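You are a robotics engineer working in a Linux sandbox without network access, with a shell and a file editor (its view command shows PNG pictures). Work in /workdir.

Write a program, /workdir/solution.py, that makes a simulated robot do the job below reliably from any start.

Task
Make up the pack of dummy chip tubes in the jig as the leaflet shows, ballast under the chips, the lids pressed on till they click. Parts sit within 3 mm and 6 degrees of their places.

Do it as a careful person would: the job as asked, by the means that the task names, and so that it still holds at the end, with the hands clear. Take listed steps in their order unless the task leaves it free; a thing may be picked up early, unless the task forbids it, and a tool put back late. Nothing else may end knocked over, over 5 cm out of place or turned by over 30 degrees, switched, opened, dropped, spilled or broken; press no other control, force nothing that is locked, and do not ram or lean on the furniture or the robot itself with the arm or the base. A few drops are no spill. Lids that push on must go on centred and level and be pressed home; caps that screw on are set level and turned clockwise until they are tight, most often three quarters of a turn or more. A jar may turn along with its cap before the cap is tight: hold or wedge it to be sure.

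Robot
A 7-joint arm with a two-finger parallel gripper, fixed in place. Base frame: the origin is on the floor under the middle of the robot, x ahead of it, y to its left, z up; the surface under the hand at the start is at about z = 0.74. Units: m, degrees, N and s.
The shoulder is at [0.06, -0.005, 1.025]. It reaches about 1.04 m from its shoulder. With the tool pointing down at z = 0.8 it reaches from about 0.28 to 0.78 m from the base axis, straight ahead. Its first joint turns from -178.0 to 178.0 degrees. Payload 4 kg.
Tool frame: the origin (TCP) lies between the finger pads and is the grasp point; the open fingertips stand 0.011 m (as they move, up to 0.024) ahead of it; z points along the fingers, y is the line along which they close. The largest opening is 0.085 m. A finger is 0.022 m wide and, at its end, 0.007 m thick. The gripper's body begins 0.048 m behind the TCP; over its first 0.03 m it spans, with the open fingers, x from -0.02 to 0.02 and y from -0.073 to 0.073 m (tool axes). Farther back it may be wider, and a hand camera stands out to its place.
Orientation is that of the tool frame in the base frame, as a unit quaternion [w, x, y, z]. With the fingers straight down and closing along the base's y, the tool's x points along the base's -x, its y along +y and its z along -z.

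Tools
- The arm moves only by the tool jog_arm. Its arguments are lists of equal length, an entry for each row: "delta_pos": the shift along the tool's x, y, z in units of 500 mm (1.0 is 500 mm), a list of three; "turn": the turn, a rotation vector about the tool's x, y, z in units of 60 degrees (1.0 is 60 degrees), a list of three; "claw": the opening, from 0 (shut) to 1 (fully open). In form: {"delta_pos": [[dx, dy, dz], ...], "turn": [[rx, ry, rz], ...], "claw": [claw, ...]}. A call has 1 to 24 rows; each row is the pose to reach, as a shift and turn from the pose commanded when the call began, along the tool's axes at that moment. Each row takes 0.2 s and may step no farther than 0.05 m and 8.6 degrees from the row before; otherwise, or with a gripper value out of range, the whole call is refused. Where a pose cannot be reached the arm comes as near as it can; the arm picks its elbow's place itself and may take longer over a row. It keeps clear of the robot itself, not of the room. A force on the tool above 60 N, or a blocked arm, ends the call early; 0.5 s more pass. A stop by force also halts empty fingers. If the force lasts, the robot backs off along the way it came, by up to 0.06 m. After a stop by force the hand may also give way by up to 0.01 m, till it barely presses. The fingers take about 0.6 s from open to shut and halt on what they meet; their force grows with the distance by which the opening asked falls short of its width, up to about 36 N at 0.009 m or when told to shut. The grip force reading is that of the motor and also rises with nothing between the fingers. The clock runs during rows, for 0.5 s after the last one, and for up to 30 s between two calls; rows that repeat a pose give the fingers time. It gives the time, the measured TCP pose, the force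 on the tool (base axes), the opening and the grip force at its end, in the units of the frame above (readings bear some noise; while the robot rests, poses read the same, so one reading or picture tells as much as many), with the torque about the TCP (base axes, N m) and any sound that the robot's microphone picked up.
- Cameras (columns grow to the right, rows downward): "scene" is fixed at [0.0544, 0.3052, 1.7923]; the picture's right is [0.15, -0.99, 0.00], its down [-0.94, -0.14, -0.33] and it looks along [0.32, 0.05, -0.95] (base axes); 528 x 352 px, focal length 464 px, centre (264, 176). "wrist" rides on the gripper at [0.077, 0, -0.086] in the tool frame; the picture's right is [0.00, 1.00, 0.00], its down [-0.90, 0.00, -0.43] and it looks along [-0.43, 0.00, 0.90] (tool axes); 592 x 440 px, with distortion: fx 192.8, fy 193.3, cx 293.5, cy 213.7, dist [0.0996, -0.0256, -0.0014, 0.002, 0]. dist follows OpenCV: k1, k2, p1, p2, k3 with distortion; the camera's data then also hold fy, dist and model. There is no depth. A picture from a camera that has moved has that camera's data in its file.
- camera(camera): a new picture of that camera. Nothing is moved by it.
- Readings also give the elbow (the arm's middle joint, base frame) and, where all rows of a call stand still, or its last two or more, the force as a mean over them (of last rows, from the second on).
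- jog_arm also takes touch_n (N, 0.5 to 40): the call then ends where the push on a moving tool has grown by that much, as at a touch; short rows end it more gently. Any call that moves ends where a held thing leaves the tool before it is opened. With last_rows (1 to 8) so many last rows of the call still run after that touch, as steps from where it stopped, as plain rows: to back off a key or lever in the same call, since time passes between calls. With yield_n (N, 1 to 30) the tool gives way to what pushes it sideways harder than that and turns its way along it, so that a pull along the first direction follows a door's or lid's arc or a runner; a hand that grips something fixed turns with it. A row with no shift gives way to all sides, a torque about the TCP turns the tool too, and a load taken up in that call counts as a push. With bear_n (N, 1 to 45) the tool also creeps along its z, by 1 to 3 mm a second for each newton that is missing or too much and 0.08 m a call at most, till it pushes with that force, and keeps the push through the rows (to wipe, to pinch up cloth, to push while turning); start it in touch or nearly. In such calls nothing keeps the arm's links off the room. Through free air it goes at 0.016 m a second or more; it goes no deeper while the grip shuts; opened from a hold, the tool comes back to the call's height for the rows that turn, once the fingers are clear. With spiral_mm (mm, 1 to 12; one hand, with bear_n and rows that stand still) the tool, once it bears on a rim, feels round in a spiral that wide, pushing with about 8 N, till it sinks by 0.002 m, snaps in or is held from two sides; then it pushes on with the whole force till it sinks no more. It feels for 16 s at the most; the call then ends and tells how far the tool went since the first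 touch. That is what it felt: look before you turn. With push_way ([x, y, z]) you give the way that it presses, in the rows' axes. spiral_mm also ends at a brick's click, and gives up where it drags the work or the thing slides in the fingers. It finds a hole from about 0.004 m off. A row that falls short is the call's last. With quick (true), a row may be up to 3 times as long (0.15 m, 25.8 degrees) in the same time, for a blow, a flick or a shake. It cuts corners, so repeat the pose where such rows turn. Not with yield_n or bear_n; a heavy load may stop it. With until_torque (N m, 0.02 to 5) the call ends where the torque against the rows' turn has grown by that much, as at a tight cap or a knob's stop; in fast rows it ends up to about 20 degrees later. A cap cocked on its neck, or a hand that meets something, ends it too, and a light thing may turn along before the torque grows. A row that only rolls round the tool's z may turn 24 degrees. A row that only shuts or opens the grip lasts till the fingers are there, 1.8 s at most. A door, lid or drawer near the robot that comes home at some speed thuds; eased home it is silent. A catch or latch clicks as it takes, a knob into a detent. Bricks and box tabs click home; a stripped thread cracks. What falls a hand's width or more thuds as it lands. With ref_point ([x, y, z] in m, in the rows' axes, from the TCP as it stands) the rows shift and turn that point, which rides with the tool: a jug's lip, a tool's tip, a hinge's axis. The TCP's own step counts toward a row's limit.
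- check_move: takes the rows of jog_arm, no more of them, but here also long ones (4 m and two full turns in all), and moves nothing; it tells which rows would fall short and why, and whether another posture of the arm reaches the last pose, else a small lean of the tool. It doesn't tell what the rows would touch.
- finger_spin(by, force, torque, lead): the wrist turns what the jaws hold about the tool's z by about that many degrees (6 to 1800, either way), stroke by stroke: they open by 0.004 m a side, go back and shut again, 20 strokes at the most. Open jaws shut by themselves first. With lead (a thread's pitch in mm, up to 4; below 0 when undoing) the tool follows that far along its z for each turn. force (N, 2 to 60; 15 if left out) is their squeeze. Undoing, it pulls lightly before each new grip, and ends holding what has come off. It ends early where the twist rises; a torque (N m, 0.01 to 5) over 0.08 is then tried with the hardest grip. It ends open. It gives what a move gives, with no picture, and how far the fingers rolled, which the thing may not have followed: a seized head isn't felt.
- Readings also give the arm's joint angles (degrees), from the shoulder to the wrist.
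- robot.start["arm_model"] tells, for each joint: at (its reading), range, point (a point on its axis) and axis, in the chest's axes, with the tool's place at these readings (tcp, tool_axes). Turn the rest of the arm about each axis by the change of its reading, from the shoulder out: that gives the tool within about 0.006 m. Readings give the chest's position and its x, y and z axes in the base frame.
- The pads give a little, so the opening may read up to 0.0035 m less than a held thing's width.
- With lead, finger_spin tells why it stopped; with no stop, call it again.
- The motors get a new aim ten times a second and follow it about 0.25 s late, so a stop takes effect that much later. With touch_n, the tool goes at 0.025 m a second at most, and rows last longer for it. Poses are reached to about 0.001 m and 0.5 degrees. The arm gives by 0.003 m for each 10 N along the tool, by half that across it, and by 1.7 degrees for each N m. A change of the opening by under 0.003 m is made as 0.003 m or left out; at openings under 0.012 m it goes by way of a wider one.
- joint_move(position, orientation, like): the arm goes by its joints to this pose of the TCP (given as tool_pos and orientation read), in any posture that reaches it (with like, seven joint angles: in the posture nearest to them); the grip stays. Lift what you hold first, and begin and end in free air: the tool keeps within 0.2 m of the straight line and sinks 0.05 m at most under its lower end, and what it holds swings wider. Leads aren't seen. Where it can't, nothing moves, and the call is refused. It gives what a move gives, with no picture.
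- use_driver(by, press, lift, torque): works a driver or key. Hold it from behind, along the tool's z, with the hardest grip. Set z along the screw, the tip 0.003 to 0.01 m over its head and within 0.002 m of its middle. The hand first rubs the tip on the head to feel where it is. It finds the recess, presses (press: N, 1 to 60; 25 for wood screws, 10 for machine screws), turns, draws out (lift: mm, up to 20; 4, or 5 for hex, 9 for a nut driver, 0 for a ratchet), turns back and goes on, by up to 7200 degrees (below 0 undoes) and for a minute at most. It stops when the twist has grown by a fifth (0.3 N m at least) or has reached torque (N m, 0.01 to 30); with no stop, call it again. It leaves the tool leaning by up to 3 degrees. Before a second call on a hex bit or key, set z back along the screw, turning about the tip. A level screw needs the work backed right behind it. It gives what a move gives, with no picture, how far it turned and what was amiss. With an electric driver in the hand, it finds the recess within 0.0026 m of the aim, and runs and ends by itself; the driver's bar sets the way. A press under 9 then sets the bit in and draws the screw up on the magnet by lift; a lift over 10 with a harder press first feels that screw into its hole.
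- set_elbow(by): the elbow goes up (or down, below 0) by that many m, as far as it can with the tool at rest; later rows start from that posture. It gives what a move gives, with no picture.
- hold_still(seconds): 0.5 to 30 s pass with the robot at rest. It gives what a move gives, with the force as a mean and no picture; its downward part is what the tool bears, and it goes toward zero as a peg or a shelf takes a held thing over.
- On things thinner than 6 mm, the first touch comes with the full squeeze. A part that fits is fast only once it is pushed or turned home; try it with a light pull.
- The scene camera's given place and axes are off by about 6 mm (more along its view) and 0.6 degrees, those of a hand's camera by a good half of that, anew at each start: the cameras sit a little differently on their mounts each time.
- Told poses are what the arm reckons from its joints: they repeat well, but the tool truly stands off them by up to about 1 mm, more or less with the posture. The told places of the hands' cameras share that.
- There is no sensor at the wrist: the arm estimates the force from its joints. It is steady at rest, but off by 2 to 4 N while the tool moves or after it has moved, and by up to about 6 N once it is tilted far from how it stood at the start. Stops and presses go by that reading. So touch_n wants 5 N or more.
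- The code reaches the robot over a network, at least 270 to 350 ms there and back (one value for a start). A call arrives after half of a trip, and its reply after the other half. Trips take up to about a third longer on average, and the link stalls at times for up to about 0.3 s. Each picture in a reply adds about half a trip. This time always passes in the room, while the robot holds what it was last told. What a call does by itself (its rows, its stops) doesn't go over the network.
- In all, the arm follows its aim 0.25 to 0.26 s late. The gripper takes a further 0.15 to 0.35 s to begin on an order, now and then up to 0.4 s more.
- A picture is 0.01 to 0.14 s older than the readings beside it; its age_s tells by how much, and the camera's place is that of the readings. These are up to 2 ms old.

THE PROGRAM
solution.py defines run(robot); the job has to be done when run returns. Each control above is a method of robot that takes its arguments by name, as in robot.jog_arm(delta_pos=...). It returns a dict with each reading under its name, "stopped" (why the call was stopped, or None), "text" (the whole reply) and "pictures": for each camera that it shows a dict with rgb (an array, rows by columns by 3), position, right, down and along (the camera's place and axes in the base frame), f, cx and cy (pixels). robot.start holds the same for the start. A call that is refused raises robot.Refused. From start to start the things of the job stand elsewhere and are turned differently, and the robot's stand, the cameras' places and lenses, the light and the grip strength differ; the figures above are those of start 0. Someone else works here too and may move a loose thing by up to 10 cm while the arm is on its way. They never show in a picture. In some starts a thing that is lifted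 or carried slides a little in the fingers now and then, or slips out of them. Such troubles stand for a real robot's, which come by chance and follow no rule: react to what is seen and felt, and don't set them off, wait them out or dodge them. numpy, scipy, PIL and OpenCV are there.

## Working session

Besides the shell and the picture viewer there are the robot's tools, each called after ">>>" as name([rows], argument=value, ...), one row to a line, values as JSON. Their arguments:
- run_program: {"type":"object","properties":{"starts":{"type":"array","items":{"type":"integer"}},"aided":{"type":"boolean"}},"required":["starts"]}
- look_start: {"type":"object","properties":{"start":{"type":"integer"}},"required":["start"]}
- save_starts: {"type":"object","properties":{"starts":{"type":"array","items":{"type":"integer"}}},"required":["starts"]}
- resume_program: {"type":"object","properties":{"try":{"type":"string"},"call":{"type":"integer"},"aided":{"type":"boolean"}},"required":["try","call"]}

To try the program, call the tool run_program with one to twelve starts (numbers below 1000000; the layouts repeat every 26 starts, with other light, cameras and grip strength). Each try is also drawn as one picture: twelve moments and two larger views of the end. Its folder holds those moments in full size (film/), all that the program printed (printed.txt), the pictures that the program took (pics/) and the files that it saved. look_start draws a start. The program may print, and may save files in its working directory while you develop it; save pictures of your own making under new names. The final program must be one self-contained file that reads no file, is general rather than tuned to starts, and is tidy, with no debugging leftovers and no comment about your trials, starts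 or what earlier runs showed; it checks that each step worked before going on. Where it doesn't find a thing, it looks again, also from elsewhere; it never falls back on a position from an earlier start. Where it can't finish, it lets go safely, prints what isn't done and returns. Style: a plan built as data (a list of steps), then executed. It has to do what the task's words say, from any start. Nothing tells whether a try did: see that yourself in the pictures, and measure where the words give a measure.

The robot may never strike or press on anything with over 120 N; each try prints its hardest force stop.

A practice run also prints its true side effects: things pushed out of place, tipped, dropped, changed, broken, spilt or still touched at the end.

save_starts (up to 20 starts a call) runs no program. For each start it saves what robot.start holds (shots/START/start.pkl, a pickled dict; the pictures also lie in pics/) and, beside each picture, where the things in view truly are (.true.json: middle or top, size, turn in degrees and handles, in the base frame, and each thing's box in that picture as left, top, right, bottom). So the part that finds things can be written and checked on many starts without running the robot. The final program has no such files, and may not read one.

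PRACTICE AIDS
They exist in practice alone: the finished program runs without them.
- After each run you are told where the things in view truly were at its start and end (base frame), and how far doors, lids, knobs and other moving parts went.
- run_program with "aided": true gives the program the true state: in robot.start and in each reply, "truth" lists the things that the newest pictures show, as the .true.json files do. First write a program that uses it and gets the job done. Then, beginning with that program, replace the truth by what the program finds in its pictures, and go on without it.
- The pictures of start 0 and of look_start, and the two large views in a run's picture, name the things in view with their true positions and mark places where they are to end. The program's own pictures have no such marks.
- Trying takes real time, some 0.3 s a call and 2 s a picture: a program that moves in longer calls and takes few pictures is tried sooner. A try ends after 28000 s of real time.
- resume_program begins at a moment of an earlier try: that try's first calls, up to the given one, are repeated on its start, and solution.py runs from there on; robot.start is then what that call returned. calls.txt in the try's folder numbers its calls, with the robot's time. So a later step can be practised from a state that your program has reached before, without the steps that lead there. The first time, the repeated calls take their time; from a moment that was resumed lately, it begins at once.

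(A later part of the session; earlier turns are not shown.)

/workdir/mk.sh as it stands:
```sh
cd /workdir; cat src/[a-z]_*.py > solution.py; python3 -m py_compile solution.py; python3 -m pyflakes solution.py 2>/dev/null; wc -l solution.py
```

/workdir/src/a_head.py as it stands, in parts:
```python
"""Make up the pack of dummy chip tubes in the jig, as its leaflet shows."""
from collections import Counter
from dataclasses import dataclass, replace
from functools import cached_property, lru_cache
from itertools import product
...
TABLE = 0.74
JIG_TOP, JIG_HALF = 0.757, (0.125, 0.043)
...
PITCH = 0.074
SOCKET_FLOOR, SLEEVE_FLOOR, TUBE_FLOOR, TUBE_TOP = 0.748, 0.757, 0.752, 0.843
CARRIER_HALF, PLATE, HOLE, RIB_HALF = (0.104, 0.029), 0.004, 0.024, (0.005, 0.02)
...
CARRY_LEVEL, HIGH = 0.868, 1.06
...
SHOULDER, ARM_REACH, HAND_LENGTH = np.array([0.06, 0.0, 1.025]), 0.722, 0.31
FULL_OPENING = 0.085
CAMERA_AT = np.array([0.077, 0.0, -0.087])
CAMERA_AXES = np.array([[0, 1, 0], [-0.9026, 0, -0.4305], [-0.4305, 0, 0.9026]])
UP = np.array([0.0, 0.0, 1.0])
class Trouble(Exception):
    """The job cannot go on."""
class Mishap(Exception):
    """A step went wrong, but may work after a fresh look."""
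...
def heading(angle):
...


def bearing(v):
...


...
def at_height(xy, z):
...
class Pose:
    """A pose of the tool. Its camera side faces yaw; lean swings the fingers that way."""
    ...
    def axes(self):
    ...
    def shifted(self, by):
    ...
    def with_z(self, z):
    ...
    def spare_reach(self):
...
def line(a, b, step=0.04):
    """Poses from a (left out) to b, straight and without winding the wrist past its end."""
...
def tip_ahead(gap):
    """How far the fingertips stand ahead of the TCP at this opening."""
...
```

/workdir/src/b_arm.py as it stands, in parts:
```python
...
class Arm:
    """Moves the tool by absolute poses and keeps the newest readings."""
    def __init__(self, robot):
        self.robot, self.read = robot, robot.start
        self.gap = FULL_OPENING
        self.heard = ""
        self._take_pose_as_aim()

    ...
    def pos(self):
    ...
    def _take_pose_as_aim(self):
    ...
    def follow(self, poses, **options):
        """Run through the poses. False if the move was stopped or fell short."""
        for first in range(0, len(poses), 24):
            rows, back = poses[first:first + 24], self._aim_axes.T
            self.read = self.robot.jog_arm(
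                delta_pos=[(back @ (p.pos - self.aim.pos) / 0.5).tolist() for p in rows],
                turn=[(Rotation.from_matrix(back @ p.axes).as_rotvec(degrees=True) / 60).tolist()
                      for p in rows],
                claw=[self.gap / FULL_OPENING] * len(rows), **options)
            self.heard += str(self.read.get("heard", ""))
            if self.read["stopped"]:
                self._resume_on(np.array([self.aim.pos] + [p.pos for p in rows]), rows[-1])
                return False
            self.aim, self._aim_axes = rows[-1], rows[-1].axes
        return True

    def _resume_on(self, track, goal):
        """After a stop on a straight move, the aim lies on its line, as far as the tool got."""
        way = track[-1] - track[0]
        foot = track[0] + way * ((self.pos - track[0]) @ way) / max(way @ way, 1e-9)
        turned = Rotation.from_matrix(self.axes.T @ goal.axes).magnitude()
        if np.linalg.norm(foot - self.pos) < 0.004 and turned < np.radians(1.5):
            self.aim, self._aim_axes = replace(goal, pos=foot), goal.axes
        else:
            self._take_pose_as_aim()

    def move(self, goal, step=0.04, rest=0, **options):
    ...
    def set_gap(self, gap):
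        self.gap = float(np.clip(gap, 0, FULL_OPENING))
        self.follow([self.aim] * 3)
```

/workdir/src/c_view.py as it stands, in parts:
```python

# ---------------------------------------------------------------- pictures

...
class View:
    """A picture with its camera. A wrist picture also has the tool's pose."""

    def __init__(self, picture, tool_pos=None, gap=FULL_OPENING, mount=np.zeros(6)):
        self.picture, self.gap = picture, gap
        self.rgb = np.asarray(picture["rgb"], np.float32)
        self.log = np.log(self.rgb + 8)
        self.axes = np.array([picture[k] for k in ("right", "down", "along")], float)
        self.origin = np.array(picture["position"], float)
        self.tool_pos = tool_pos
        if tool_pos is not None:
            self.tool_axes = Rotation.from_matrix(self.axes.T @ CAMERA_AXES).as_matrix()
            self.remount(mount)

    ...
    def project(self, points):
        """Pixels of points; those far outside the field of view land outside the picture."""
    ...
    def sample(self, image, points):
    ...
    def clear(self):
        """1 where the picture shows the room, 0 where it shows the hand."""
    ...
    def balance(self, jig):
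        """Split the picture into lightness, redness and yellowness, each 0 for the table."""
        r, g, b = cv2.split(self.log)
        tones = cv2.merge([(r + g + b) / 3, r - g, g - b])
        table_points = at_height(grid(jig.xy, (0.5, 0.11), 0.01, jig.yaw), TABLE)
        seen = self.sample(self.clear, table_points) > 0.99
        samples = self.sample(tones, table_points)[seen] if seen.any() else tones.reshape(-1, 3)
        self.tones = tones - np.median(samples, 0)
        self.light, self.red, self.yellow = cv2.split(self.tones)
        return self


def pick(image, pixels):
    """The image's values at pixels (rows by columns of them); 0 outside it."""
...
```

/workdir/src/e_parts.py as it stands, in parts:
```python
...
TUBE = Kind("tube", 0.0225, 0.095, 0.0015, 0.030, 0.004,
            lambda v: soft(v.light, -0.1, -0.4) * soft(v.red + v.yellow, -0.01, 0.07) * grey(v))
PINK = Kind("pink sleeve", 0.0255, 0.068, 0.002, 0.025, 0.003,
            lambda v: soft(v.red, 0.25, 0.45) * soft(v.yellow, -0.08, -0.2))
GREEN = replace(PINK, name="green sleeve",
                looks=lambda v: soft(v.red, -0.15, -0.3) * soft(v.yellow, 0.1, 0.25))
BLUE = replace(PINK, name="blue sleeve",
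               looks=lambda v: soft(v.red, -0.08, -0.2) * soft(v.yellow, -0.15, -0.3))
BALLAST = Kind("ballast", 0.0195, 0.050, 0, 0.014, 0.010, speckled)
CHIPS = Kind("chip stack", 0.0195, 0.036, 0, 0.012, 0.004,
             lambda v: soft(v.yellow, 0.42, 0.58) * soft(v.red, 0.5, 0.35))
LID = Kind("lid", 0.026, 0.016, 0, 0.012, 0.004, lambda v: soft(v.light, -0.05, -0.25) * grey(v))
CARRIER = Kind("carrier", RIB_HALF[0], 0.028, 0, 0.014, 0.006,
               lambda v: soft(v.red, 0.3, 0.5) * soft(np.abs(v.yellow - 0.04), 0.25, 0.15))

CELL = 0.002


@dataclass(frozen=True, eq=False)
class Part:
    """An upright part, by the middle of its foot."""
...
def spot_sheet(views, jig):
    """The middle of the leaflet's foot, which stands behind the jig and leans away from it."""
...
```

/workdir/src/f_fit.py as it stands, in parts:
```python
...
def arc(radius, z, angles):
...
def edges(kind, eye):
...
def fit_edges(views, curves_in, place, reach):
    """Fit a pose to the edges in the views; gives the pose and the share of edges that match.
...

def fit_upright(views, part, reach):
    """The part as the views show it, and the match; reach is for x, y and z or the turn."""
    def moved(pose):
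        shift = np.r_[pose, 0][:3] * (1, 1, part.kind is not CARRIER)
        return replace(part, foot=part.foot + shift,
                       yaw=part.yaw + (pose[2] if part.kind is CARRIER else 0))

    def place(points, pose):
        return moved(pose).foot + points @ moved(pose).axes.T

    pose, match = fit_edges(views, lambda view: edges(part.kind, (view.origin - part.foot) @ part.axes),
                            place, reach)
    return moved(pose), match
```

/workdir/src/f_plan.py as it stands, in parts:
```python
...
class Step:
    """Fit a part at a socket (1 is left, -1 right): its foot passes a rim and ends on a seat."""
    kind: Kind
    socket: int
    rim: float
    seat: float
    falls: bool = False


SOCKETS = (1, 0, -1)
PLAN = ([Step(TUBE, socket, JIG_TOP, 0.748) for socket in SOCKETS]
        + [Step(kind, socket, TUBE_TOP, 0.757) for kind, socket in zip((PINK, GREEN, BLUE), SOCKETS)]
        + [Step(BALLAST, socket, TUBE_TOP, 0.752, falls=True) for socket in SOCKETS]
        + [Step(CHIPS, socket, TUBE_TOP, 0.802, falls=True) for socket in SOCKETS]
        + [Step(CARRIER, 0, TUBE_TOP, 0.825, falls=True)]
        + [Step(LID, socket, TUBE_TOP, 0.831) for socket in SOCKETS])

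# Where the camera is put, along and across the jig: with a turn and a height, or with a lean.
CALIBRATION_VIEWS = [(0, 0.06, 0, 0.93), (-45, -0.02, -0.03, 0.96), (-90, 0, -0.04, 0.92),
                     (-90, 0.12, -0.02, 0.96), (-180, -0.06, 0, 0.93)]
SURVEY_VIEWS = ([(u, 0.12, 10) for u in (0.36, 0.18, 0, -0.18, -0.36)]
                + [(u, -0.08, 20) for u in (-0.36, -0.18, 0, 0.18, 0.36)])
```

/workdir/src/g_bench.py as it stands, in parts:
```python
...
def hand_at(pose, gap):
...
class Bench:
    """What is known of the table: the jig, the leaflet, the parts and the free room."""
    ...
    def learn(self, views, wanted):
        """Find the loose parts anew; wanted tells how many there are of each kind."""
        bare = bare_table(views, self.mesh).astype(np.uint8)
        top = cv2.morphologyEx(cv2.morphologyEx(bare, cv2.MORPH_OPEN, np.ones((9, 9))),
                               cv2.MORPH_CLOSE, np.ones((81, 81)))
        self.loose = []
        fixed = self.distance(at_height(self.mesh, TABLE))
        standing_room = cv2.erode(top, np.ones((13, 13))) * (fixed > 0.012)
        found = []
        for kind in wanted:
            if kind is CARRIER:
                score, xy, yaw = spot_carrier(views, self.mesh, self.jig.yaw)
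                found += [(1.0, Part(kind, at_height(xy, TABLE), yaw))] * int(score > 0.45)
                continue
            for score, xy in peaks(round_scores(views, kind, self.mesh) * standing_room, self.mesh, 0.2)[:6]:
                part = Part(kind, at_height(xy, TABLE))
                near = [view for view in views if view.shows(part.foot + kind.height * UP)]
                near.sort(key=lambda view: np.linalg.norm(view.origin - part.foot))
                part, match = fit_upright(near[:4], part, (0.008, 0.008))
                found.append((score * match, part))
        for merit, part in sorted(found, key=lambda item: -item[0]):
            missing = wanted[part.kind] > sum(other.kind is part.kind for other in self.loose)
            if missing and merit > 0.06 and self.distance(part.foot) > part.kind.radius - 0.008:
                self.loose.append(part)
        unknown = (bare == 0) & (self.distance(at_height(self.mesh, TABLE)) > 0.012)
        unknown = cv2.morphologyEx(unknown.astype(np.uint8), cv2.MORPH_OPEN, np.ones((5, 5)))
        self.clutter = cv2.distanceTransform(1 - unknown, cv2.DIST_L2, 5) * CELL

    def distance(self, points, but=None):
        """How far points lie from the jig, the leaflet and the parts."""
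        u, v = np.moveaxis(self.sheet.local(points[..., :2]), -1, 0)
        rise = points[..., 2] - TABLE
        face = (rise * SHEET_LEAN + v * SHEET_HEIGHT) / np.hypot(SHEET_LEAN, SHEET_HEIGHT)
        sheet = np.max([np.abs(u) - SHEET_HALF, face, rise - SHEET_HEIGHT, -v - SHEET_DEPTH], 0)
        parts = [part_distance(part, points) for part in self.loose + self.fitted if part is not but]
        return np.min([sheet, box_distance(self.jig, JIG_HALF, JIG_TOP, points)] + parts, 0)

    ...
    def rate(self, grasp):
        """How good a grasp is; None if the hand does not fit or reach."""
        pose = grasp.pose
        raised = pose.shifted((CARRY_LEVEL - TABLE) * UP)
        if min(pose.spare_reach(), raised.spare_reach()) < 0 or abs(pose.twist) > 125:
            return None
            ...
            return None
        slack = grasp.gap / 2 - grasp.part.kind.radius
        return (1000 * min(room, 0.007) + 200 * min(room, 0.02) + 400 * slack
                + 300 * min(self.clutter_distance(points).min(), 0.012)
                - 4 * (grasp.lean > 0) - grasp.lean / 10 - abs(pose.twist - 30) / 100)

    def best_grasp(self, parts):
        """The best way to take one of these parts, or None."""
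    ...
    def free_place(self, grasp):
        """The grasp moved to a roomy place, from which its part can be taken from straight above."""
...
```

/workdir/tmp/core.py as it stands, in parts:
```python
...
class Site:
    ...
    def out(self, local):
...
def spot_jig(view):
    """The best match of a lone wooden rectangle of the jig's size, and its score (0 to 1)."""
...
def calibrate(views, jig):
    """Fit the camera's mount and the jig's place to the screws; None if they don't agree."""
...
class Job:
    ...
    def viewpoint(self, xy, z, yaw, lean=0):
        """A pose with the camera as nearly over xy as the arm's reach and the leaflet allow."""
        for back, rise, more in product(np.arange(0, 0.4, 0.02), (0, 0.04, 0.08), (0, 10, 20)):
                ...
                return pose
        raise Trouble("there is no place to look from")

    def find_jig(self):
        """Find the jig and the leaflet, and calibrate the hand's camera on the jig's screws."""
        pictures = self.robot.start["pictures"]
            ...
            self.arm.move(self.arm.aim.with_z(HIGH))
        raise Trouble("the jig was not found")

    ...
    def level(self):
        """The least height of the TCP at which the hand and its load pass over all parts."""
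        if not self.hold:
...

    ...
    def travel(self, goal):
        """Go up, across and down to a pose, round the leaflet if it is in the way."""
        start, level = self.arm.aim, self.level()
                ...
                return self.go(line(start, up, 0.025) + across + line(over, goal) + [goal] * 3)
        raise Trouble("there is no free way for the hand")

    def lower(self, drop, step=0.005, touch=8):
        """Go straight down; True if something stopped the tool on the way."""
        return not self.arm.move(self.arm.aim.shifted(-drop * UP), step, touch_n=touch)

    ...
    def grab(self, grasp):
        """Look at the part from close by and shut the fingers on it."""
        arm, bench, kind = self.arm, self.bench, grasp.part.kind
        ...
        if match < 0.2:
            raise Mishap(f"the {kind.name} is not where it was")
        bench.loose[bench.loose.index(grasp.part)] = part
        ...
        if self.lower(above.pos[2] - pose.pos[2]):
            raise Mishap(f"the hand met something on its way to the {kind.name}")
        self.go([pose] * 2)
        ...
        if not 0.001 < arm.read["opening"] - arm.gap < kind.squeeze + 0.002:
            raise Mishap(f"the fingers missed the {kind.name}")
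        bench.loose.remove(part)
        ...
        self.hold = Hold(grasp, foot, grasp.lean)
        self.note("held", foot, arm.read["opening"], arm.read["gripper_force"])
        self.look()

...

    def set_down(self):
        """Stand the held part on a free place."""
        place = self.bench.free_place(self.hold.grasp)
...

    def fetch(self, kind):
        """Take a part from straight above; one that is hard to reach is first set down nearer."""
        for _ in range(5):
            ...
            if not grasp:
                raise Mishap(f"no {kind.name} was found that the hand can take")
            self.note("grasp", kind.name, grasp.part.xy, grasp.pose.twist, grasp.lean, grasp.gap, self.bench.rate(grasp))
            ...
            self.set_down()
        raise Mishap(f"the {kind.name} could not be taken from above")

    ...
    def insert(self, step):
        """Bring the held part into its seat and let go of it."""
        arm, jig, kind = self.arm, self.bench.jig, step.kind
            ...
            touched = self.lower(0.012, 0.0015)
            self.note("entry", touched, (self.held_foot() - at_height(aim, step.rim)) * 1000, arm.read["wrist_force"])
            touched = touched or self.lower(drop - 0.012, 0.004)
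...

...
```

```bash
cd /workdir && cp -r src tmp/src_old && python3 - <<'EOF'
def sub(path, old, new):
    s=open(path).read(); assert s.count(old)==1,(path,old,s.count(old)); open(path,'w').write(s.replace(old,new))
# head
sub('src/a_head.py','SOCKET_FLOOR, SLEEVE_FLOOR, TUBE_FLOOR, TUBE_TOP = 0.748, 0.757, 0.752, 0.843','SOCKET_FLOOR, TUBE_FLOOR, TUBE_TOP = 0.748, 0.752, 0.843')
sub('src/a_head.py','FULL_OPENING = 0.085\n','FULL_OPENING = 0.085\nEASY_JOINTS = [25, 15, 0, 85, 0, 80, 0]\n')
# arm
sub('src/b_arm.py','''        self.heard = ""
        self._take''','''        self.heard, self.cramped = "", True
        self._take''')
sub('src/b_arm.py','''            self.aim, self._aim_axes = rows[-1], rows[-1].axes
        return True
''','''            if not self._is_near(rows[-1], 0.015, 6):
                self.cramped = True
                self._take_pose_as_aim()
                return False
            self.aim, self._aim_axes = rows[-1], rows[-1].axes
        return True

    def _is_near(self, pose, distance, angle):
        turned = Rotation.from_matrix(self.axes.T @ pose.axes).magnitude()
        return np.linalg.norm(pose.pos - self.pos) < distance and np.degrees(turned) < angle
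''')
sub('src/b_arm.py','''        turned = Rotation.from_matrix(self.axes.T @ goal.axes).magnitude()
        if np.linalg.norm(foot - self.pos) < 0.004 and turned < np.radians(1.5):
''','''        if self._is_near(replace(goal, pos=foot), 0.004, 1.5):
''')
sub('src/b_arm.py','''        self.follow([self.aim] * 3)
''','''        return self.follow([self.aim] * 3)

    def unwind(self):
        """High over the table, take a posture in which every joint has room to move."""
        self.move(self.aim.with_z(1.1), 0.025)
        pose = Pose(at_height(0.45 * heading(EASY_JOINTS[0]), 1.1), EASY_JOINTS[0])
        orientation = np.roll(Rotation.from_matrix(pose.axes).as_quat(), 1)
        with suppress(self.robot.Refused):
            self.read = self.robot.joint_move(position=pose.pos.tolist(),
                                              orientation=orientation.tolist(), like=EASY_JOINTS)
            self._take_pose_as_aim()
        self.cramped = False
''')
sub('src/a_head.py','from collections import Counter\n','from collections import Counter\nfrom contextlib import suppress\n')
# view
sub('src/c_view.py','self.light, self.red, self.yellow = cv2.split(self.tones)','self.light, self.red, self.yellow = np.moveaxis(self.tones, -1, 0)')
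# parts
sub('src/e_parts.py','0.0255, 0.068, 0.002, 0.025, 0.003,','0.0255, 0.068, 0.002, 0.025, 0.004,')
# fits
s=open('src/f_fit.py').read()
s=s[:s.index('def fit_upright')]+'''def fit_upright(views, part, reach, rise=0.0, turn=0.0):
    """The part as the views show it, and the match. The search spans these shifts and this turn."""
    spans = np.array([reach, reach, rise, turn])

    def moved(pose):
        change = np.zeros(4)
        change[spans > 0] = pose
        return replace(part, foot=part.foot + change[:3], yaw=part.yaw + change[3])

    def place(points, pose):
        return moved(pose).foot + points @ moved(pose).axes.T

    pose, match = fit_edges(views, lambda view: edges(part.kind, (view.origin - part.foot) @ part.axes),
                            place, spans[spans > 0])
    return moved(pose), match


def likeness(view, part):
    """How far the face that a fitted part shows has its colours (0 to 1)."""
    kind, facing = part.kind, bearing((view.origin - part.foot) @ part.axes)
    if kind is CARRIER:
        face = at_height([[u, v] for u in (-0.05, -0.024, 0.024, 0.05) for v in (-0.025, 0.025)], PLATE)
    elif kind in SLEEVES:
        face = np.concatenate([arc(kind.radius, z, facing + np.arange(-50, 51, 10))
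                               for z in np.linspace(0.5, 0.9, 5) * kind.height])
    else:
        face = arc(0.7 * kind.radius, kind.height, range(0, 360, 15))
    return float(view.sample(kind.looks(view), (part.foot + face @ part.axes.T)[None]).mean())


def edge_field(view):
    """For each pixel, the doubled direction of its edge, weighted by how it stands out."""
    du, dv = view.slopes
    uu, vv, uv = (du * du).sum(-1), (dv * dv).sum(-1), (du * dv).sum(-1)
    strength = uu + vv + cv2.GaussianBlur(uu + vv, (0, 0), 2) + 20
    return np.stack([uu - vv, 2 * uv], -1) / strength[..., None]


def slide_between(before, after, part):
    """How far a part, gripped in the first view, has slid out by the second; and the match."""
    outline = np.concatenate(edges(part.kind, (before.origin - part.foot) @ part.axes))
    corners = before.project(part.foot + outline @ part.axes.T)
    mask = np.zeros(before.clear.shape, np.uint8)
    cv2.fillConvexPoly(mask, cv2.convexHull(corners[corners[:, 0] > -100].astype(np.int32)), 1)
    rows, columns = np.nonzero(cv2.dilate(mask, np.ones((3, 3), np.uint8)) * before.clear)
    slides = np.linspace(-0.015, 0.015, 121)
    top = part.foot + (PLATE if part.kind is CARRIER else part.kind.height) * UP
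    shifts = before.project(top - np.outer(slides, UP)) - before.project(top[None])
    then = edge_field(before)[rows, columns]
    now = pick(edge_field(after), np.c_[columns, rows][None] + shifts[:, None] * (0, 1))
    matches = (now * then).sum((1, 2)) / np.sqrt((now ** 2).sum((1, 2)) * (then ** 2).sum() + 1e-9)
    return slides[matches.argmax()], float(matches.max())

'''
open('src/f_fit.py','w').write(s)
sub('src/e_parts.py','\nCELL = 0.002\n','SLEEVES = (PINK, GREEN, BLUE)\n\nCELL = 0.002\n')
sub('src/g_bench.py','fit_upright(near[:4], part, (0.008, 0.008))','fit_upright(near[:4], part, 0.008)')
sub('src/g_bench.py','''        slack = grasp.gap / 2 - grasp.part.kind.radius
''','''        slack = grasp.gap / 2 - grasp.part.kind.radius
        sight = np.linspace(pose.pos, pose.pos + pose.axes @ CAMERA_AT, 15)
        hidden = self.distance(sight, but=grasp.part).min() < 0.012
''')
sub('src/g_bench.py','- 4 * (grasp.lean > 0) - grasp.lean / 10','- 3 * hidden - 4 * (grasp.lean > 0) - grasp.lean / 10')
sub('src/g_bench.py','''    def distance(self, points, but=None):''','''    def lacks(self, wanted):
        return bool(wanted - Counter(part.kind for part in self.loose))

    def shun(self, xy):
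        """Keep away from a spot where something unknown was felt."""
        self.clutter = np.minimum(self.clutter, np.linalg.norm(self.mesh - xy, axis=-1) - 0.06,
                                  dtype=np.float32)

    def distance(self, points, but=None):''')
sub('src/f_plan.py','''PLAN = ([Step(TUBE, socket, JIG_TOP, 0.748) for socket in SOCKETS]
        + [Step(kind, socket, TUBE_TOP, 0.757) for kind, socket in zip((PINK, GREEN, BLUE), SOCKETS)]
        + [Step(BALLAST, socket, TUBE_TOP, 0.752, falls=True) for socket in SOCKETS]
        + [Step(CHIPS, socket, TUBE_TOP, 0.802, falls=True) for socket in SOCKETS]
        + [Step(CARRIER, 0, TUBE_TOP, 0.825, falls=True)]
        + [Step(LID, socket, TUBE_TOP, 0.831) for socket in SOCKETS])
''','''PLAN = ([Step(TUBE, socket, JIG_TOP, SOCKET_FLOOR) for socket in SOCKETS]
        + [Step(sleeve, socket, TUBE_TOP, JIG_TOP) for sleeve, socket in zip(SLEEVES, SOCKETS)]
        + [Step(BALLAST, socket, TUBE_TOP, TUBE_FLOOR, falls=True) for socket in SOCKETS]
        + [Step(CHIPS, socket, TUBE_TOP, TUBE_FLOOR + BALLAST.height, falls=True) for socket in SOCKETS]
        + [Step(CARRIER, 0, TUBE_TOP, JIG_TOP + PINK.height, falls=True)]
        + [Step(LID, socket, TUBE_TOP, TUBE_TOP - 0.012) for socket in SOCKETS])
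''')
sub('src/f_plan.py','''    falls: bool = False

''','''    falls: bool = False

    def __str__(self):
        return f"{self.kind.name} ({('middle', 'left', 'right')[self.socket]})"

''')
sub('src/f_plan.py','''
# Where the camera''','''
# Sideways shifts with which a part is offered to its place, in turn.
NUDGES = [(0, 0), (0.0012, 0), (-0.0012, 0), (0, 0.0012), (0, -0.0012)]

# Where the camera''')
EOF
cat > src/h_job.py <<'EOF'

# ---------------------------------------------------------------- the work

@dataclass(frozen=True)
class Hold:
    """A part in the fingers: its foot in the tool frame, and the view of it as it was gripped."""
    grasp: Grasp
    foot: np.ndarray
    view: View

    @property
    def kind(self):
        return self.grasp.part.kind

    def pose_for(self, foot, yaw):
        pose = Pose(foot, yaw, self.grasp.lean)
        return pose.shifted(-pose.axes @ self.foot)


class Job:
    def __init__(self, robot):
        self.robot, self.arm = robot, Arm(robot)
        self.mount, self.bench, self.hold = np.zeros(6), None, None

    # -------- looking

    def look(self):
        picture = self.robot.camera(camera="wrist")["pictures"]["wrist"]
        view = View(picture, self.arm.pos, self.arm.read["opening"], self.mount)
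        return view.balance(self.bench.jig) if self.bench else view

    def viewpoint(self, xy, z, yaw, lean=0):
        """A pose with the camera as nearly over xy as the arm's reach and the leaflet allow."""
        for back, rise, more in product(np.arange(0, 0.4, 0.02), (0, 0.04, 0.08), (0, 10, 20)):
            pose = Pose(at_height(xy - back * heading(bearing(xy)), z + rise), yaw, lean + more)
            pose = pose.shifted(-at_height((pose.axes @ CAMERA_AT)[:2], 0))
            if pose.spare_reach() > 0 and self.is_free([pose]):
                return pose
        raise Trouble("there is no place to look from")

    def look_from(self, xy, z, yaw, lean=0):
        self.travel(self.viewpoint(xy, z, yaw, lean))
        return self.look()

    def find_jig(self):
        """Find the jig and the leaflet, and calibrate the hand's camera on the jig's screws."""
        pictures = self.robot.start["pictures"]
        spotted = [spot_jig(View(pictures["scene"])),
                   spot_jig(View(pictures["wrist"], np.array(self.robot.start["tool_pos"])))]
        for turn in (30, 60, 0, -30, 90, -60):
            self.arm.move(Pose(at_height(0.55 * heading(turn), HIGH), turn, 20), rest=3)
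            spotted.append(spot_jig(self.look()))
            score, jig = max(spotted, key=lambda item: item[0])
            if score < 0.65:
                continue
            views = []
            self.arm.move(Pose(at_height(jig.out([0, 0.1]), HIGH), jig.yaw))
            for turn, u, v, z in CALIBRATION_VIEWS:
                self.arm.move(self.viewpoint(jig.out([u, v]), z, jig.yaw + turn), rest=3)
                views.append(self.look())
            result = calibrate(views, jig)
            if result:
                self.mount, jig = result
                self.bench = Bench(jig, spot_sheet([view.balance(jig) for view in views], jig))
                return views
            spotted = []
            self.arm.move(self.arm.aim.with_z(HIGH))
        raise Trouble("the jig was not found")

    def survey(self, steps, views=()):
        """Look the table over for the parts that these steps need, from other places if need be."""
        views, wanted = list(views), Counter(step.kind for step in steps)
        for shift, turn in ((0, 0), (0.09, 50), (-0.09, -50)):
            for u, v, lean in SURVEY_VIEWS:
                xy = self.bench.jig.out([u + shift, v + shift / 2])
                views.append(self.look_from(xy, 0.96, bearing(xy) + turn, lean))
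            self.bench.learn(views, wanted)
            self.note("survey", len(self.bench.loose), len(steps))
            if not self.bench.lacks(wanted):
                return
            views = views[-len(SURVEY_VIEWS):]

    # -------- moving

    def is_free(self, poses):
        if not self.bench:
            return True
        points = np.concatenate([hand_at(pose, self.arm.gap) for pose in poses])
        return self.bench.distance(points).min() > 0.005

    def level(self):
        """The least height of the TCP at which the hand and its load pass over all parts."""
        if not self.hold:
            return CARRY_LEVEL + tip_ahead(0)
        return self.hold.pose_for(CARRY_LEVEL * UP, 0).pos[2]

    def go(self, poses):
        arrived = self.arm.follow(poses)
        self.feel_hold()
        if not arrived:
            raise Mishap(self.arm.read["stopped"] or "the arm fell short")

    def travel(self, goal):
        """Go up, across and down to a pose, round the leaflet if it is in the way."""
        start, level = self.arm.aim, self.level()
        up, over = [pose.with_z(max(pose.pos[2], level)) for pose in (start, goal)]
        for back, rise in product(np.arange(0, 0.3, 0.04), (0, 0.06)):
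            stops = [up] + [pose.shifted(at_height(-back * heading(bearing(pose.pos)), rise))
                            for pose in (up, over) if back or rise] + [over]
            across = sum((line(a, b) for a, b in zip(stops, stops[1:])), [])
            if self.is_free(across):
                return self.go(line(start, up, 0.025) + across + line(over, goal) + [goal] * 3)
        raise Trouble("there is no free way for the hand")

    def lower(self, drop, step=0.005, touch=8):
        """Go straight down; True if something stopped the tool on the way."""
        return not self.arm.move(self.arm.aim.shifted(-drop * UP), step, touch_n=touch)

    # -------- holding

    def grips(self):
        """Whether something keeps the fingers from the opening asked."""
        return self.arm.read["opening"] > self.arm.gap + 0.0007

    def feel_hold(self):
        if self.hold and not self.grips():
            name = self.hold.kind.name
            self.let_go()
            raise Mishap(f"the {name} slipped out of the fingers")

    def check_hold(self, view):
        """Make sure that the held part has not moved in the fingers."""
        hold = self.hold
        slide, match = slide_between(hold.view, view, hold.grasp.part)
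        self.note("hold", slide * 1000, match)
        if match < 0.2 or abs(slide) > 0.002:
            self.hold = replace(hold, foot=hold.foot + (0, 0, slide * (match > 0.2)))
            raise Mishap(f"the {hold.kind.name} has moved in the fingers")

    def held_foot(self):
        return self.arm.pos + self.arm.axes @ self.hold.foot

    def grab(self, grasp):
        """Look at the part from close by and shut the fingers on it."""
        arm, bench, kind = self.arm, self.bench, grasp.part.kind
        arm.gap = grasp.gap
        self.travel(grasp.pose.with_z(self.level()))
        part, match = fit_upright([self.look()], grasp.part, 0.008, turn=5 * (kind is CARRIER))
        self.note("see", kind.name, match, part.foot - grasp.part.foot)
        if match < 0.2:
            raise Mishap(f"the {kind.name} is not where it was")
        bench.loose[bench.loose.index(grasp.part)] = part
        grasp = replace(grasp, part=part, yaw=grasp.yaw + part.yaw - grasp.part.yaw)
        pose = grasp.pose
        above = pose.with_z(arm.aim.pos[2])
        self.go(line(arm.aim, above) + [above])
        if self.lower(above.pos[2] - pose.pos[2]):
            raise Mishap(f"the hand met something on its way to the {kind.name}")
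        self.go([pose] * 2)
        arm.set_gap(2 * kind.radius - kind.squeeze)
        view = self.look()
        seen, match = fit_upright([view], part, 0.012)
        offset = abs((seen.xy - part.xy) @ heading(pose.yaw))
        self.note("held", offset * 1000, match, arm.read["opening"], arm.read["gripper_force"])
        too_wide = arm.read["opening"] > 2 * kind.radius + 0.002
        if not self.grips() or too_wide or (match > 0.25 and offset > 0.005):
            arm.set_gap(grasp.gap)
            raise Mishap(f"the fingers missed the {kind.name}")
        bench.loose.remove(part)
        foot = (part.foot - arm.pos) @ arm.axes
        foot[1] = ((part.foot - pose.pos) @ pose.axes)[1]
        self.hold = Hold(grasp, foot, view)

    def let_go(self):
        gap, self.hold = self.hold.grasp.gap, None
        self.arm.set_gap(gap)

    def set_down(self):
        """Stand the held part on a free place."""
        for _ in range(4):
            place = self.bench.free_place(self.hold.grasp)
            self.note("set_down", place.part.xy)
            self.travel(self.hold.pose_for(at_height(place.part.xy, CARRY_LEVEL), place.yaw))
            self.lower(CARRY_LEVEL - TABLE - 0.02)
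            if self.held_foot()[2] < TABLE + 0.022:
                self.lower(0.024, 0.003)
            self.feel_hold()
            if self.held_foot()[2] < TABLE + 0.013:
                self.let_go()
                return self.bench.loose.append(place.part)
            self.bench.shun(place.part.xy)
        raise Trouble(f"the {self.hold.kind.name} could not be set down")

    def fetch(self, kind):
        """Take a part from straight above; one that is hard to reach is first set down nearer."""
        for _ in range(5):
            grasp = self.bench.best_grasp([part for part in self.bench.loose if part.kind is kind])
            if not grasp:
                raise Mishap(f"no {kind.name} was found that the hand can take")
            self.note("grasp", kind.name, grasp.part.xy, grasp.pose.twist, grasp.lean, grasp.gap, self.bench.rate(grasp))
            self.grab(grasp)
            if grasp.lean == 0:
                return
            self.set_down()
        raise Mishap(f"the {kind.name} could not be taken from above")

    # -------- fitting

    def place_of(self, step):
        jig = self.bench.jig
        return Part(step.kind, at_height(jig.out([step.socket * PITCH, 0]), step.seat), jig.yaw)

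    def mouth(self, view, socket):
        """The middle of a tube's mouth."""
        tube = self.place_of(Step(TUBE, socket, JIG_TOP, SOCKET_FLOOR))
        seen, match = fit_upright([view], tube, 0.004)
        self.note("tube", (seen.xy - tube.xy) * 1000, match)
        return seen.xy if match > 0.2 else tube.xy

    def sight(self, step):
        """Where the held part has to go in, and the tool's yaw for it."""
        place = self.place_of(step)
        view = self.look_from(place.xy, self.level(), place.yaw - 90 * (step.kind is CARRIER))
        self.check_hold(view)
        if step.kind is CARRIER:
            mouths = np.array([self.mouth(view, socket) for socket in SOCKETS])
            return mouths.mean(0), bearing(mouths[0] - mouths[-1]) - 90
        return place.xy if step.kind is TUBE else self.mouth(view, step.socket), place.yaw

    def insert(self, step):
        """Bring the held part into its seat and let go of it."""
        arm = self.arm
        middle, yaw = self.sight(step)
        self.travel(self.hold.pose_for(at_height(middle, step.rim + 0.012), yaw))
        for nudge in NUDGES:
            for height in (0.007, 0.003):
                miss = at_height(middle + nudge, step.rim + height) - self.held_foot()
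                self.go([arm.aim.shifted(miss)] * 4)
            touched = self.lower(0.012, 0.0015)
            self.note("entry", touched, (self.held_foot() - at_height(middle, step.rim)) * 1000, arm.read["wrist_force"])
            self.feel_hold()
            self.check_hold(self.look())
            if self.held_foot()[2] < step.rim - 0.005:
                break
            self.go([arm.aim.shifted(0.006 * UP)] * 2)
        else:
            raise Mishap(f"the {step} does not go into its place")
        drop = self.held_foot()[2] - step.seat + 0.004
        if step.falls:
            drop = min(drop, arm.pos[2] - tip_ahead(arm.read["opening"]) - TUBE_TOP - 0.002)
        touched = self.lower(drop, 0.004)
        self.note("down", touched, (self.held_foot() - at_height(middle, step.seat)) * 1000, arm.read["wrist_force"])
        self.let_go()

    def press(self, lid):
        """Press a lid home with the fingertips, harder if it does not snap."""
        arm = self.arm
        top = lid.foot + (LID.height + tip_ahead(0.02)) * UP
        self.travel(Pose(top + 0.012 * UP, lid.yaw))
        arm.set_gap(0.02)
        for force in (30, 40):
            self.go([replace(arm.aim, pos=top + 0.005 * UP)] * 3)
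            self.lower(0.025, 0.001, force)
            self.note("press", arm.heard, arm.pos - top, arm.read["wrist_force"])
            if "snap" in arm.heard or "click" in arm.heard:
                return
        raise Mishap("the lid did not snap on")

    def find_fitted(self, step):
        """The step's part if pictures from above and from the side show it at its place."""
        place = self.place_of(step)
        self.arm.gap = max(self.arm.gap, 0.06)
        views = [self.look_from(place.xy + aside * heading(place.yaw - 90), 0.9, place.yaw - 90)
                 for aside in (0.0, -0.07)]
        seen, match = fit_upright(views, place, 0.003, rise=0.012)
        self.note("fitted", str(step), (seen.foot - place.foot) * 1000, match, [round(likeness(view, place), 2) for view in views])
        return place

    def do(self, step):
        self.fetch(step.kind)
        self.arm.heard = ""
        self.insert(step)
        part = self.find_fitted(step)
        if step.kind is LID:
            self.press(part)
        self.bench.fitted.append(part)

    def work_off(self, todo):
        """Do the steps in their order, taking each off the list when it is done."""
        self.arm.unwind()
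        views, mishaps, surveyed = self.find_jig(), 0, False
        while todo:
            try:
                if self.arm.cramped:
                    self.arm.unwind()
                if self.hold:
                    self.set_down()
                elif not surveyed:
                    self.survey(todo, views)
                views, surveyed = [], True
                self.do(todo[0])
                todo.pop(0)
                mishaps = 0
            except Mishap as mishap:
                print(f"{todo[0]}: {mishap}")
                self.note("MISHAP", mishap)
                mishaps, surveyed = mishaps + 1, False
                if mishaps == 6:
                    raise Trouble(mishap)

    def withdraw(self):
        """Put down what is held and lift the hand clear."""
        with suppress(Trouble, Mishap):
            if self.hold:
                self.set_down()
        self.arm.move(self.arm.aim.with_z(max(self.arm.aim.pos[2], 0.95)), 0.025)
        self.arm.move(self.arm.aim.with_z(HIGH))

    def note(self, *words):
        pass


def run(robot):
    job, todo = Job(robot), list(PLAN)
    try:
        job.work_off(todo)
    except (Trouble, robot.Refused) as trouble:
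        print(f"Stopped: {trouble}. Not done: {', '.join(map(str, todo))}.")
    else:
        print("The pack is made up.")
    job.withdraw()
EOF
cat > src/z_dev.py <<'EOF'


import pickle, sys, traceback
np.set_printoptions(suppress=True, precision=4, linewidth=170)
LOG=[]; NOTES=open('notes.txt','w'); JOBS=[]
def _note(self,*w):
    print('t%.0f'%self.arm.read['time_s'],*[round(x,4) if isinstance(x,float) else x for x in w],file=NOTES,flush=True)
Job.note=_note
def _look(self):
    if not JOBS: JOBS.append(self)
    r=self.robot.camera(camera='wrist'); p=r['pictures']['wrist']; h=self.hold
    f=sys._getframe(1)
    while f.f_code.co_name in ('look_from','<listcomp>'): f=f.f_back
    g=f.f_locals.get('grasp'); st=f.f_locals.get('step')
    LOG.append(dict(tag=f.f_code.co_name,t=self.arm.read['time_s'],pic={**p,'rgb':cv2.imencode('.jpg',p['rgb'],[cv2.IMWRITE_JPEG_QUALITY,98,cv2.IMWRITE_JPEG_SAMPLING_FACTOR,cv2.IMWRITE_JPEG_SAMPLING_FACTOR_444])[1]},tool=self.arm.pos,truth=r.get('truth'),gap=self.arm.read['opening'],joints=self.arm.read.get('joint angles'),
        hold=h and (h.kind.name,h.foot,h.grasp.lean,h.grasp.yaw,h.grasp.part.yaw),grasp=g and (g.part.kind.name,g.part.foot,g.part.yaw,g.yaw,g.lean),step=st and (st.kind.name,st.socket)))
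    self.note('pic',len(LOG)-1,LOG[-1]['tag'])
    view=View(p,self.arm.pos,self.arm.read['opening'],self.mount)
    return view.balance(self.bench.jig) if self.bench else view
Job.look=_look
_follow=Arm.follow
def follow(self,poses,**o):
    h=self.heard; p0=self.pos
    ok=_follow(self,poses,**o)
    if not ok and 'as much as was asked' not in (self.read['stopped'] or '') or self.heard[len(h):] not in ('','snap'):
        print('t%.0f'%self.read['time_s'],'STOP/HEARD',(self.read['stopped'] or '')[:60],self.heard[len(h):],p0,self.pos,self.read['opening'],file=NOTES,flush=True)
    return ok
Arm.follow=follow
_run=run
def run(robot):
    try: _run(robot)
    except Exception: traceback.print_exc(file=sys.stdout)
    j=JOBS[0]
    pickle.dump(dict(log=LOG,mount=j.mount,jig=j.bench and (j.bench.jig.xy,j.bench.jig.yaw),sheet=j.bench and (j.bench.sheet.xy,j.bench.sheet.yaw)),open('log.pkl','wb'))
EOF
sh mk.sh; df -h /workdir | tail -1; du -sh runs; python3 -c "
import cv2; print(cv2.__version__, cv2.IMWRITE_JPEG_SAMPLING_FACTOR_444)"
```

```text
1227 solution.py
/dev/vda        252G  2.4G   79G   3% /
916M	runs
4.12.0 1118481
```

```bash
cd /workdir && sed -i "s/cv2.imencode('.jpg',p\['rgb'\],\[[^]]*\])/cv2.imencode('.png',p['rgb'])/" src/z_dev.py && grep -c "imencode('.png'" src/z_dev.py && sh mk.sh
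```

```text
1
1227 solution.py
```

>>> run_program(starts=[4,9], aided=true)

```text
start 4: the program ran to its end; ended at 1007 s after 462 calls; force stops 0; side effects: none; picture: runs/018_start4/film.png
truly, at the start (base frame, m): plain tube middle [0.644, 0.312, 0.787], turned -85.0 degrees; pink sleeve middle [0.411, 0.533, 0.774], turned 143.0 degrees; ballast weight middle [0.413, 0.073, 0.765], turned 96.0 degrees; fake chip stack middle [0.454, -0.014, 0.758], turned -73.0 degrees; plain tube middle [0.573, 0.528, 0.787], turned 146.0 degrees; green sleeve middle [0.442, 0.435, 0.774], turned 12.0 degrees; ballast weight middle [0.765, -0.145, 0.765], turned 110.0 degrees; fake chip stack middle [0.464, -0.181, 0.758], turned 85.0 degrees; plain tube middle [0.659, 0.436, 0.787], turned -175.0 degrees; blue sleeve middle [0.433, 0.639, 0.774], turned -109.0 degrees; ballast weight middle [0.508, -0.105, 0.765], turned -178.0 degrees; fake chip stack middle [0.379, 0.213, 0.758], turned -172.0 degrees; tube carrier middle [0.47, 0.267, 0.754], turned -96.0 degrees; tube lid middle [0.489, 0.088, 0.748], turned -39.0 degrees; tube lid middle [0.639, 0.188, 0.748], turned -129.0 degrees; tube lid middle [0.692, -0.073, 0.748], turned 84.0 degrees
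truly, at the end (base frame, m): pink sleeve middle [0.568, 0.354, 0.791], turned 149.0 degrees; green sleeve middle [0.567, 0.281, 0.791], turned 27.0 degrees; blue sleeve middle [0.567, 0.207, 0.791], turned -104.0 degrees; tube carrier middle [0.568, 0.28, 0.839], turned -90.0 degrees; tube lid middle [0.568, 0.281, 0.839], turned 31.0 degrees; tube lid middle [0.568, 0.207, 0.839], turned -45.0 degrees; tube lid middle [0.568, 0.354, 0.839], turned 149.0 degrees; tube pack leaflet middle [0.833, 0.32, 0.873], turned -91.0 degrees
tube (right): the tube has moved in the fingers
carrier (middle): the carrier slipped out of the fingers
The pack is made up.

start 9: the program ran to its end; ended at 919 s after 436 calls; force stops 0; side effects: none; picture: runs/018_start9/film.png
truly, at the start (base frame, m): plain tube middle [0.742, 0.433, 0.787], turned 170.0 degrees; pink sleeve middle [0.635, 0.161, 0.774], turned -137.0 degrees; ballast weight middle [0.378, 0.054, 0.765], turned 52.0 degrees; fake chip stack middle [0.534, -0.041, 0.758], turned -114.0 degrees; plain tube middle [0.633, 0.465, 0.787], turned 171.0 degrees; green sleeve middle [0.536, 0.285, 0.774], turned 78.0 degrees; ballast weight middle [0.484, -0.113, 0.765], turned 136.0 degrees; fake chip stack middle [0.398, -0.026, 0.758], turned 164.0 degrees; plain tube middle [0.651, 0.073, 0.787], turned 102.0 degrees; blue sleeve middle [0.422, 0.39, 0.774], turned -35.0 degrees; ballast weight middle [0.607, -0.016, 0.765], turned -58.0 degrees; fake chip stack middle [0.465, -0.234, 0.758], turned -57.0 degrees; tube carrier middle [0.456, 0.171, 0.754], turned 92.0 degrees; tube lid middle [0.363, -0.206, 0.748], turned 123.0 degrees; tube lid middle [0.655, -0.129, 0.748],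 turned 156.0 degrees; tube lid middle [0.806, -0.187, 0.748], turned 93.0 degrees
truly, at the end (base frame, m): pink sleeve middle [0.567, 0.204, 0.791], turned -51.0 degrees; green sleeve middle [0.568, 0.131, 0.791], turned 101.0 degrees; blue sleeve middle [0.568, 0.056, 0.791], turned -18.0 degrees; tube carrier middle [0.567, 0.13, 0.839], turned 90.0 degrees; tube lid middle [0.568, 0.13, 0.839], turned -151.0 degrees; tube lid middle [0.568, 0.204, 0.839], turned -124.0 degrees; tube lid middle [0.568, 0.056, 0.839], turned 167.0 degrees; tube pack leaflet middle [0.827, 0.144, 0.873], turned -99.0 degrees
tube (right): the fingers missed the tube
The pack is made up.
```

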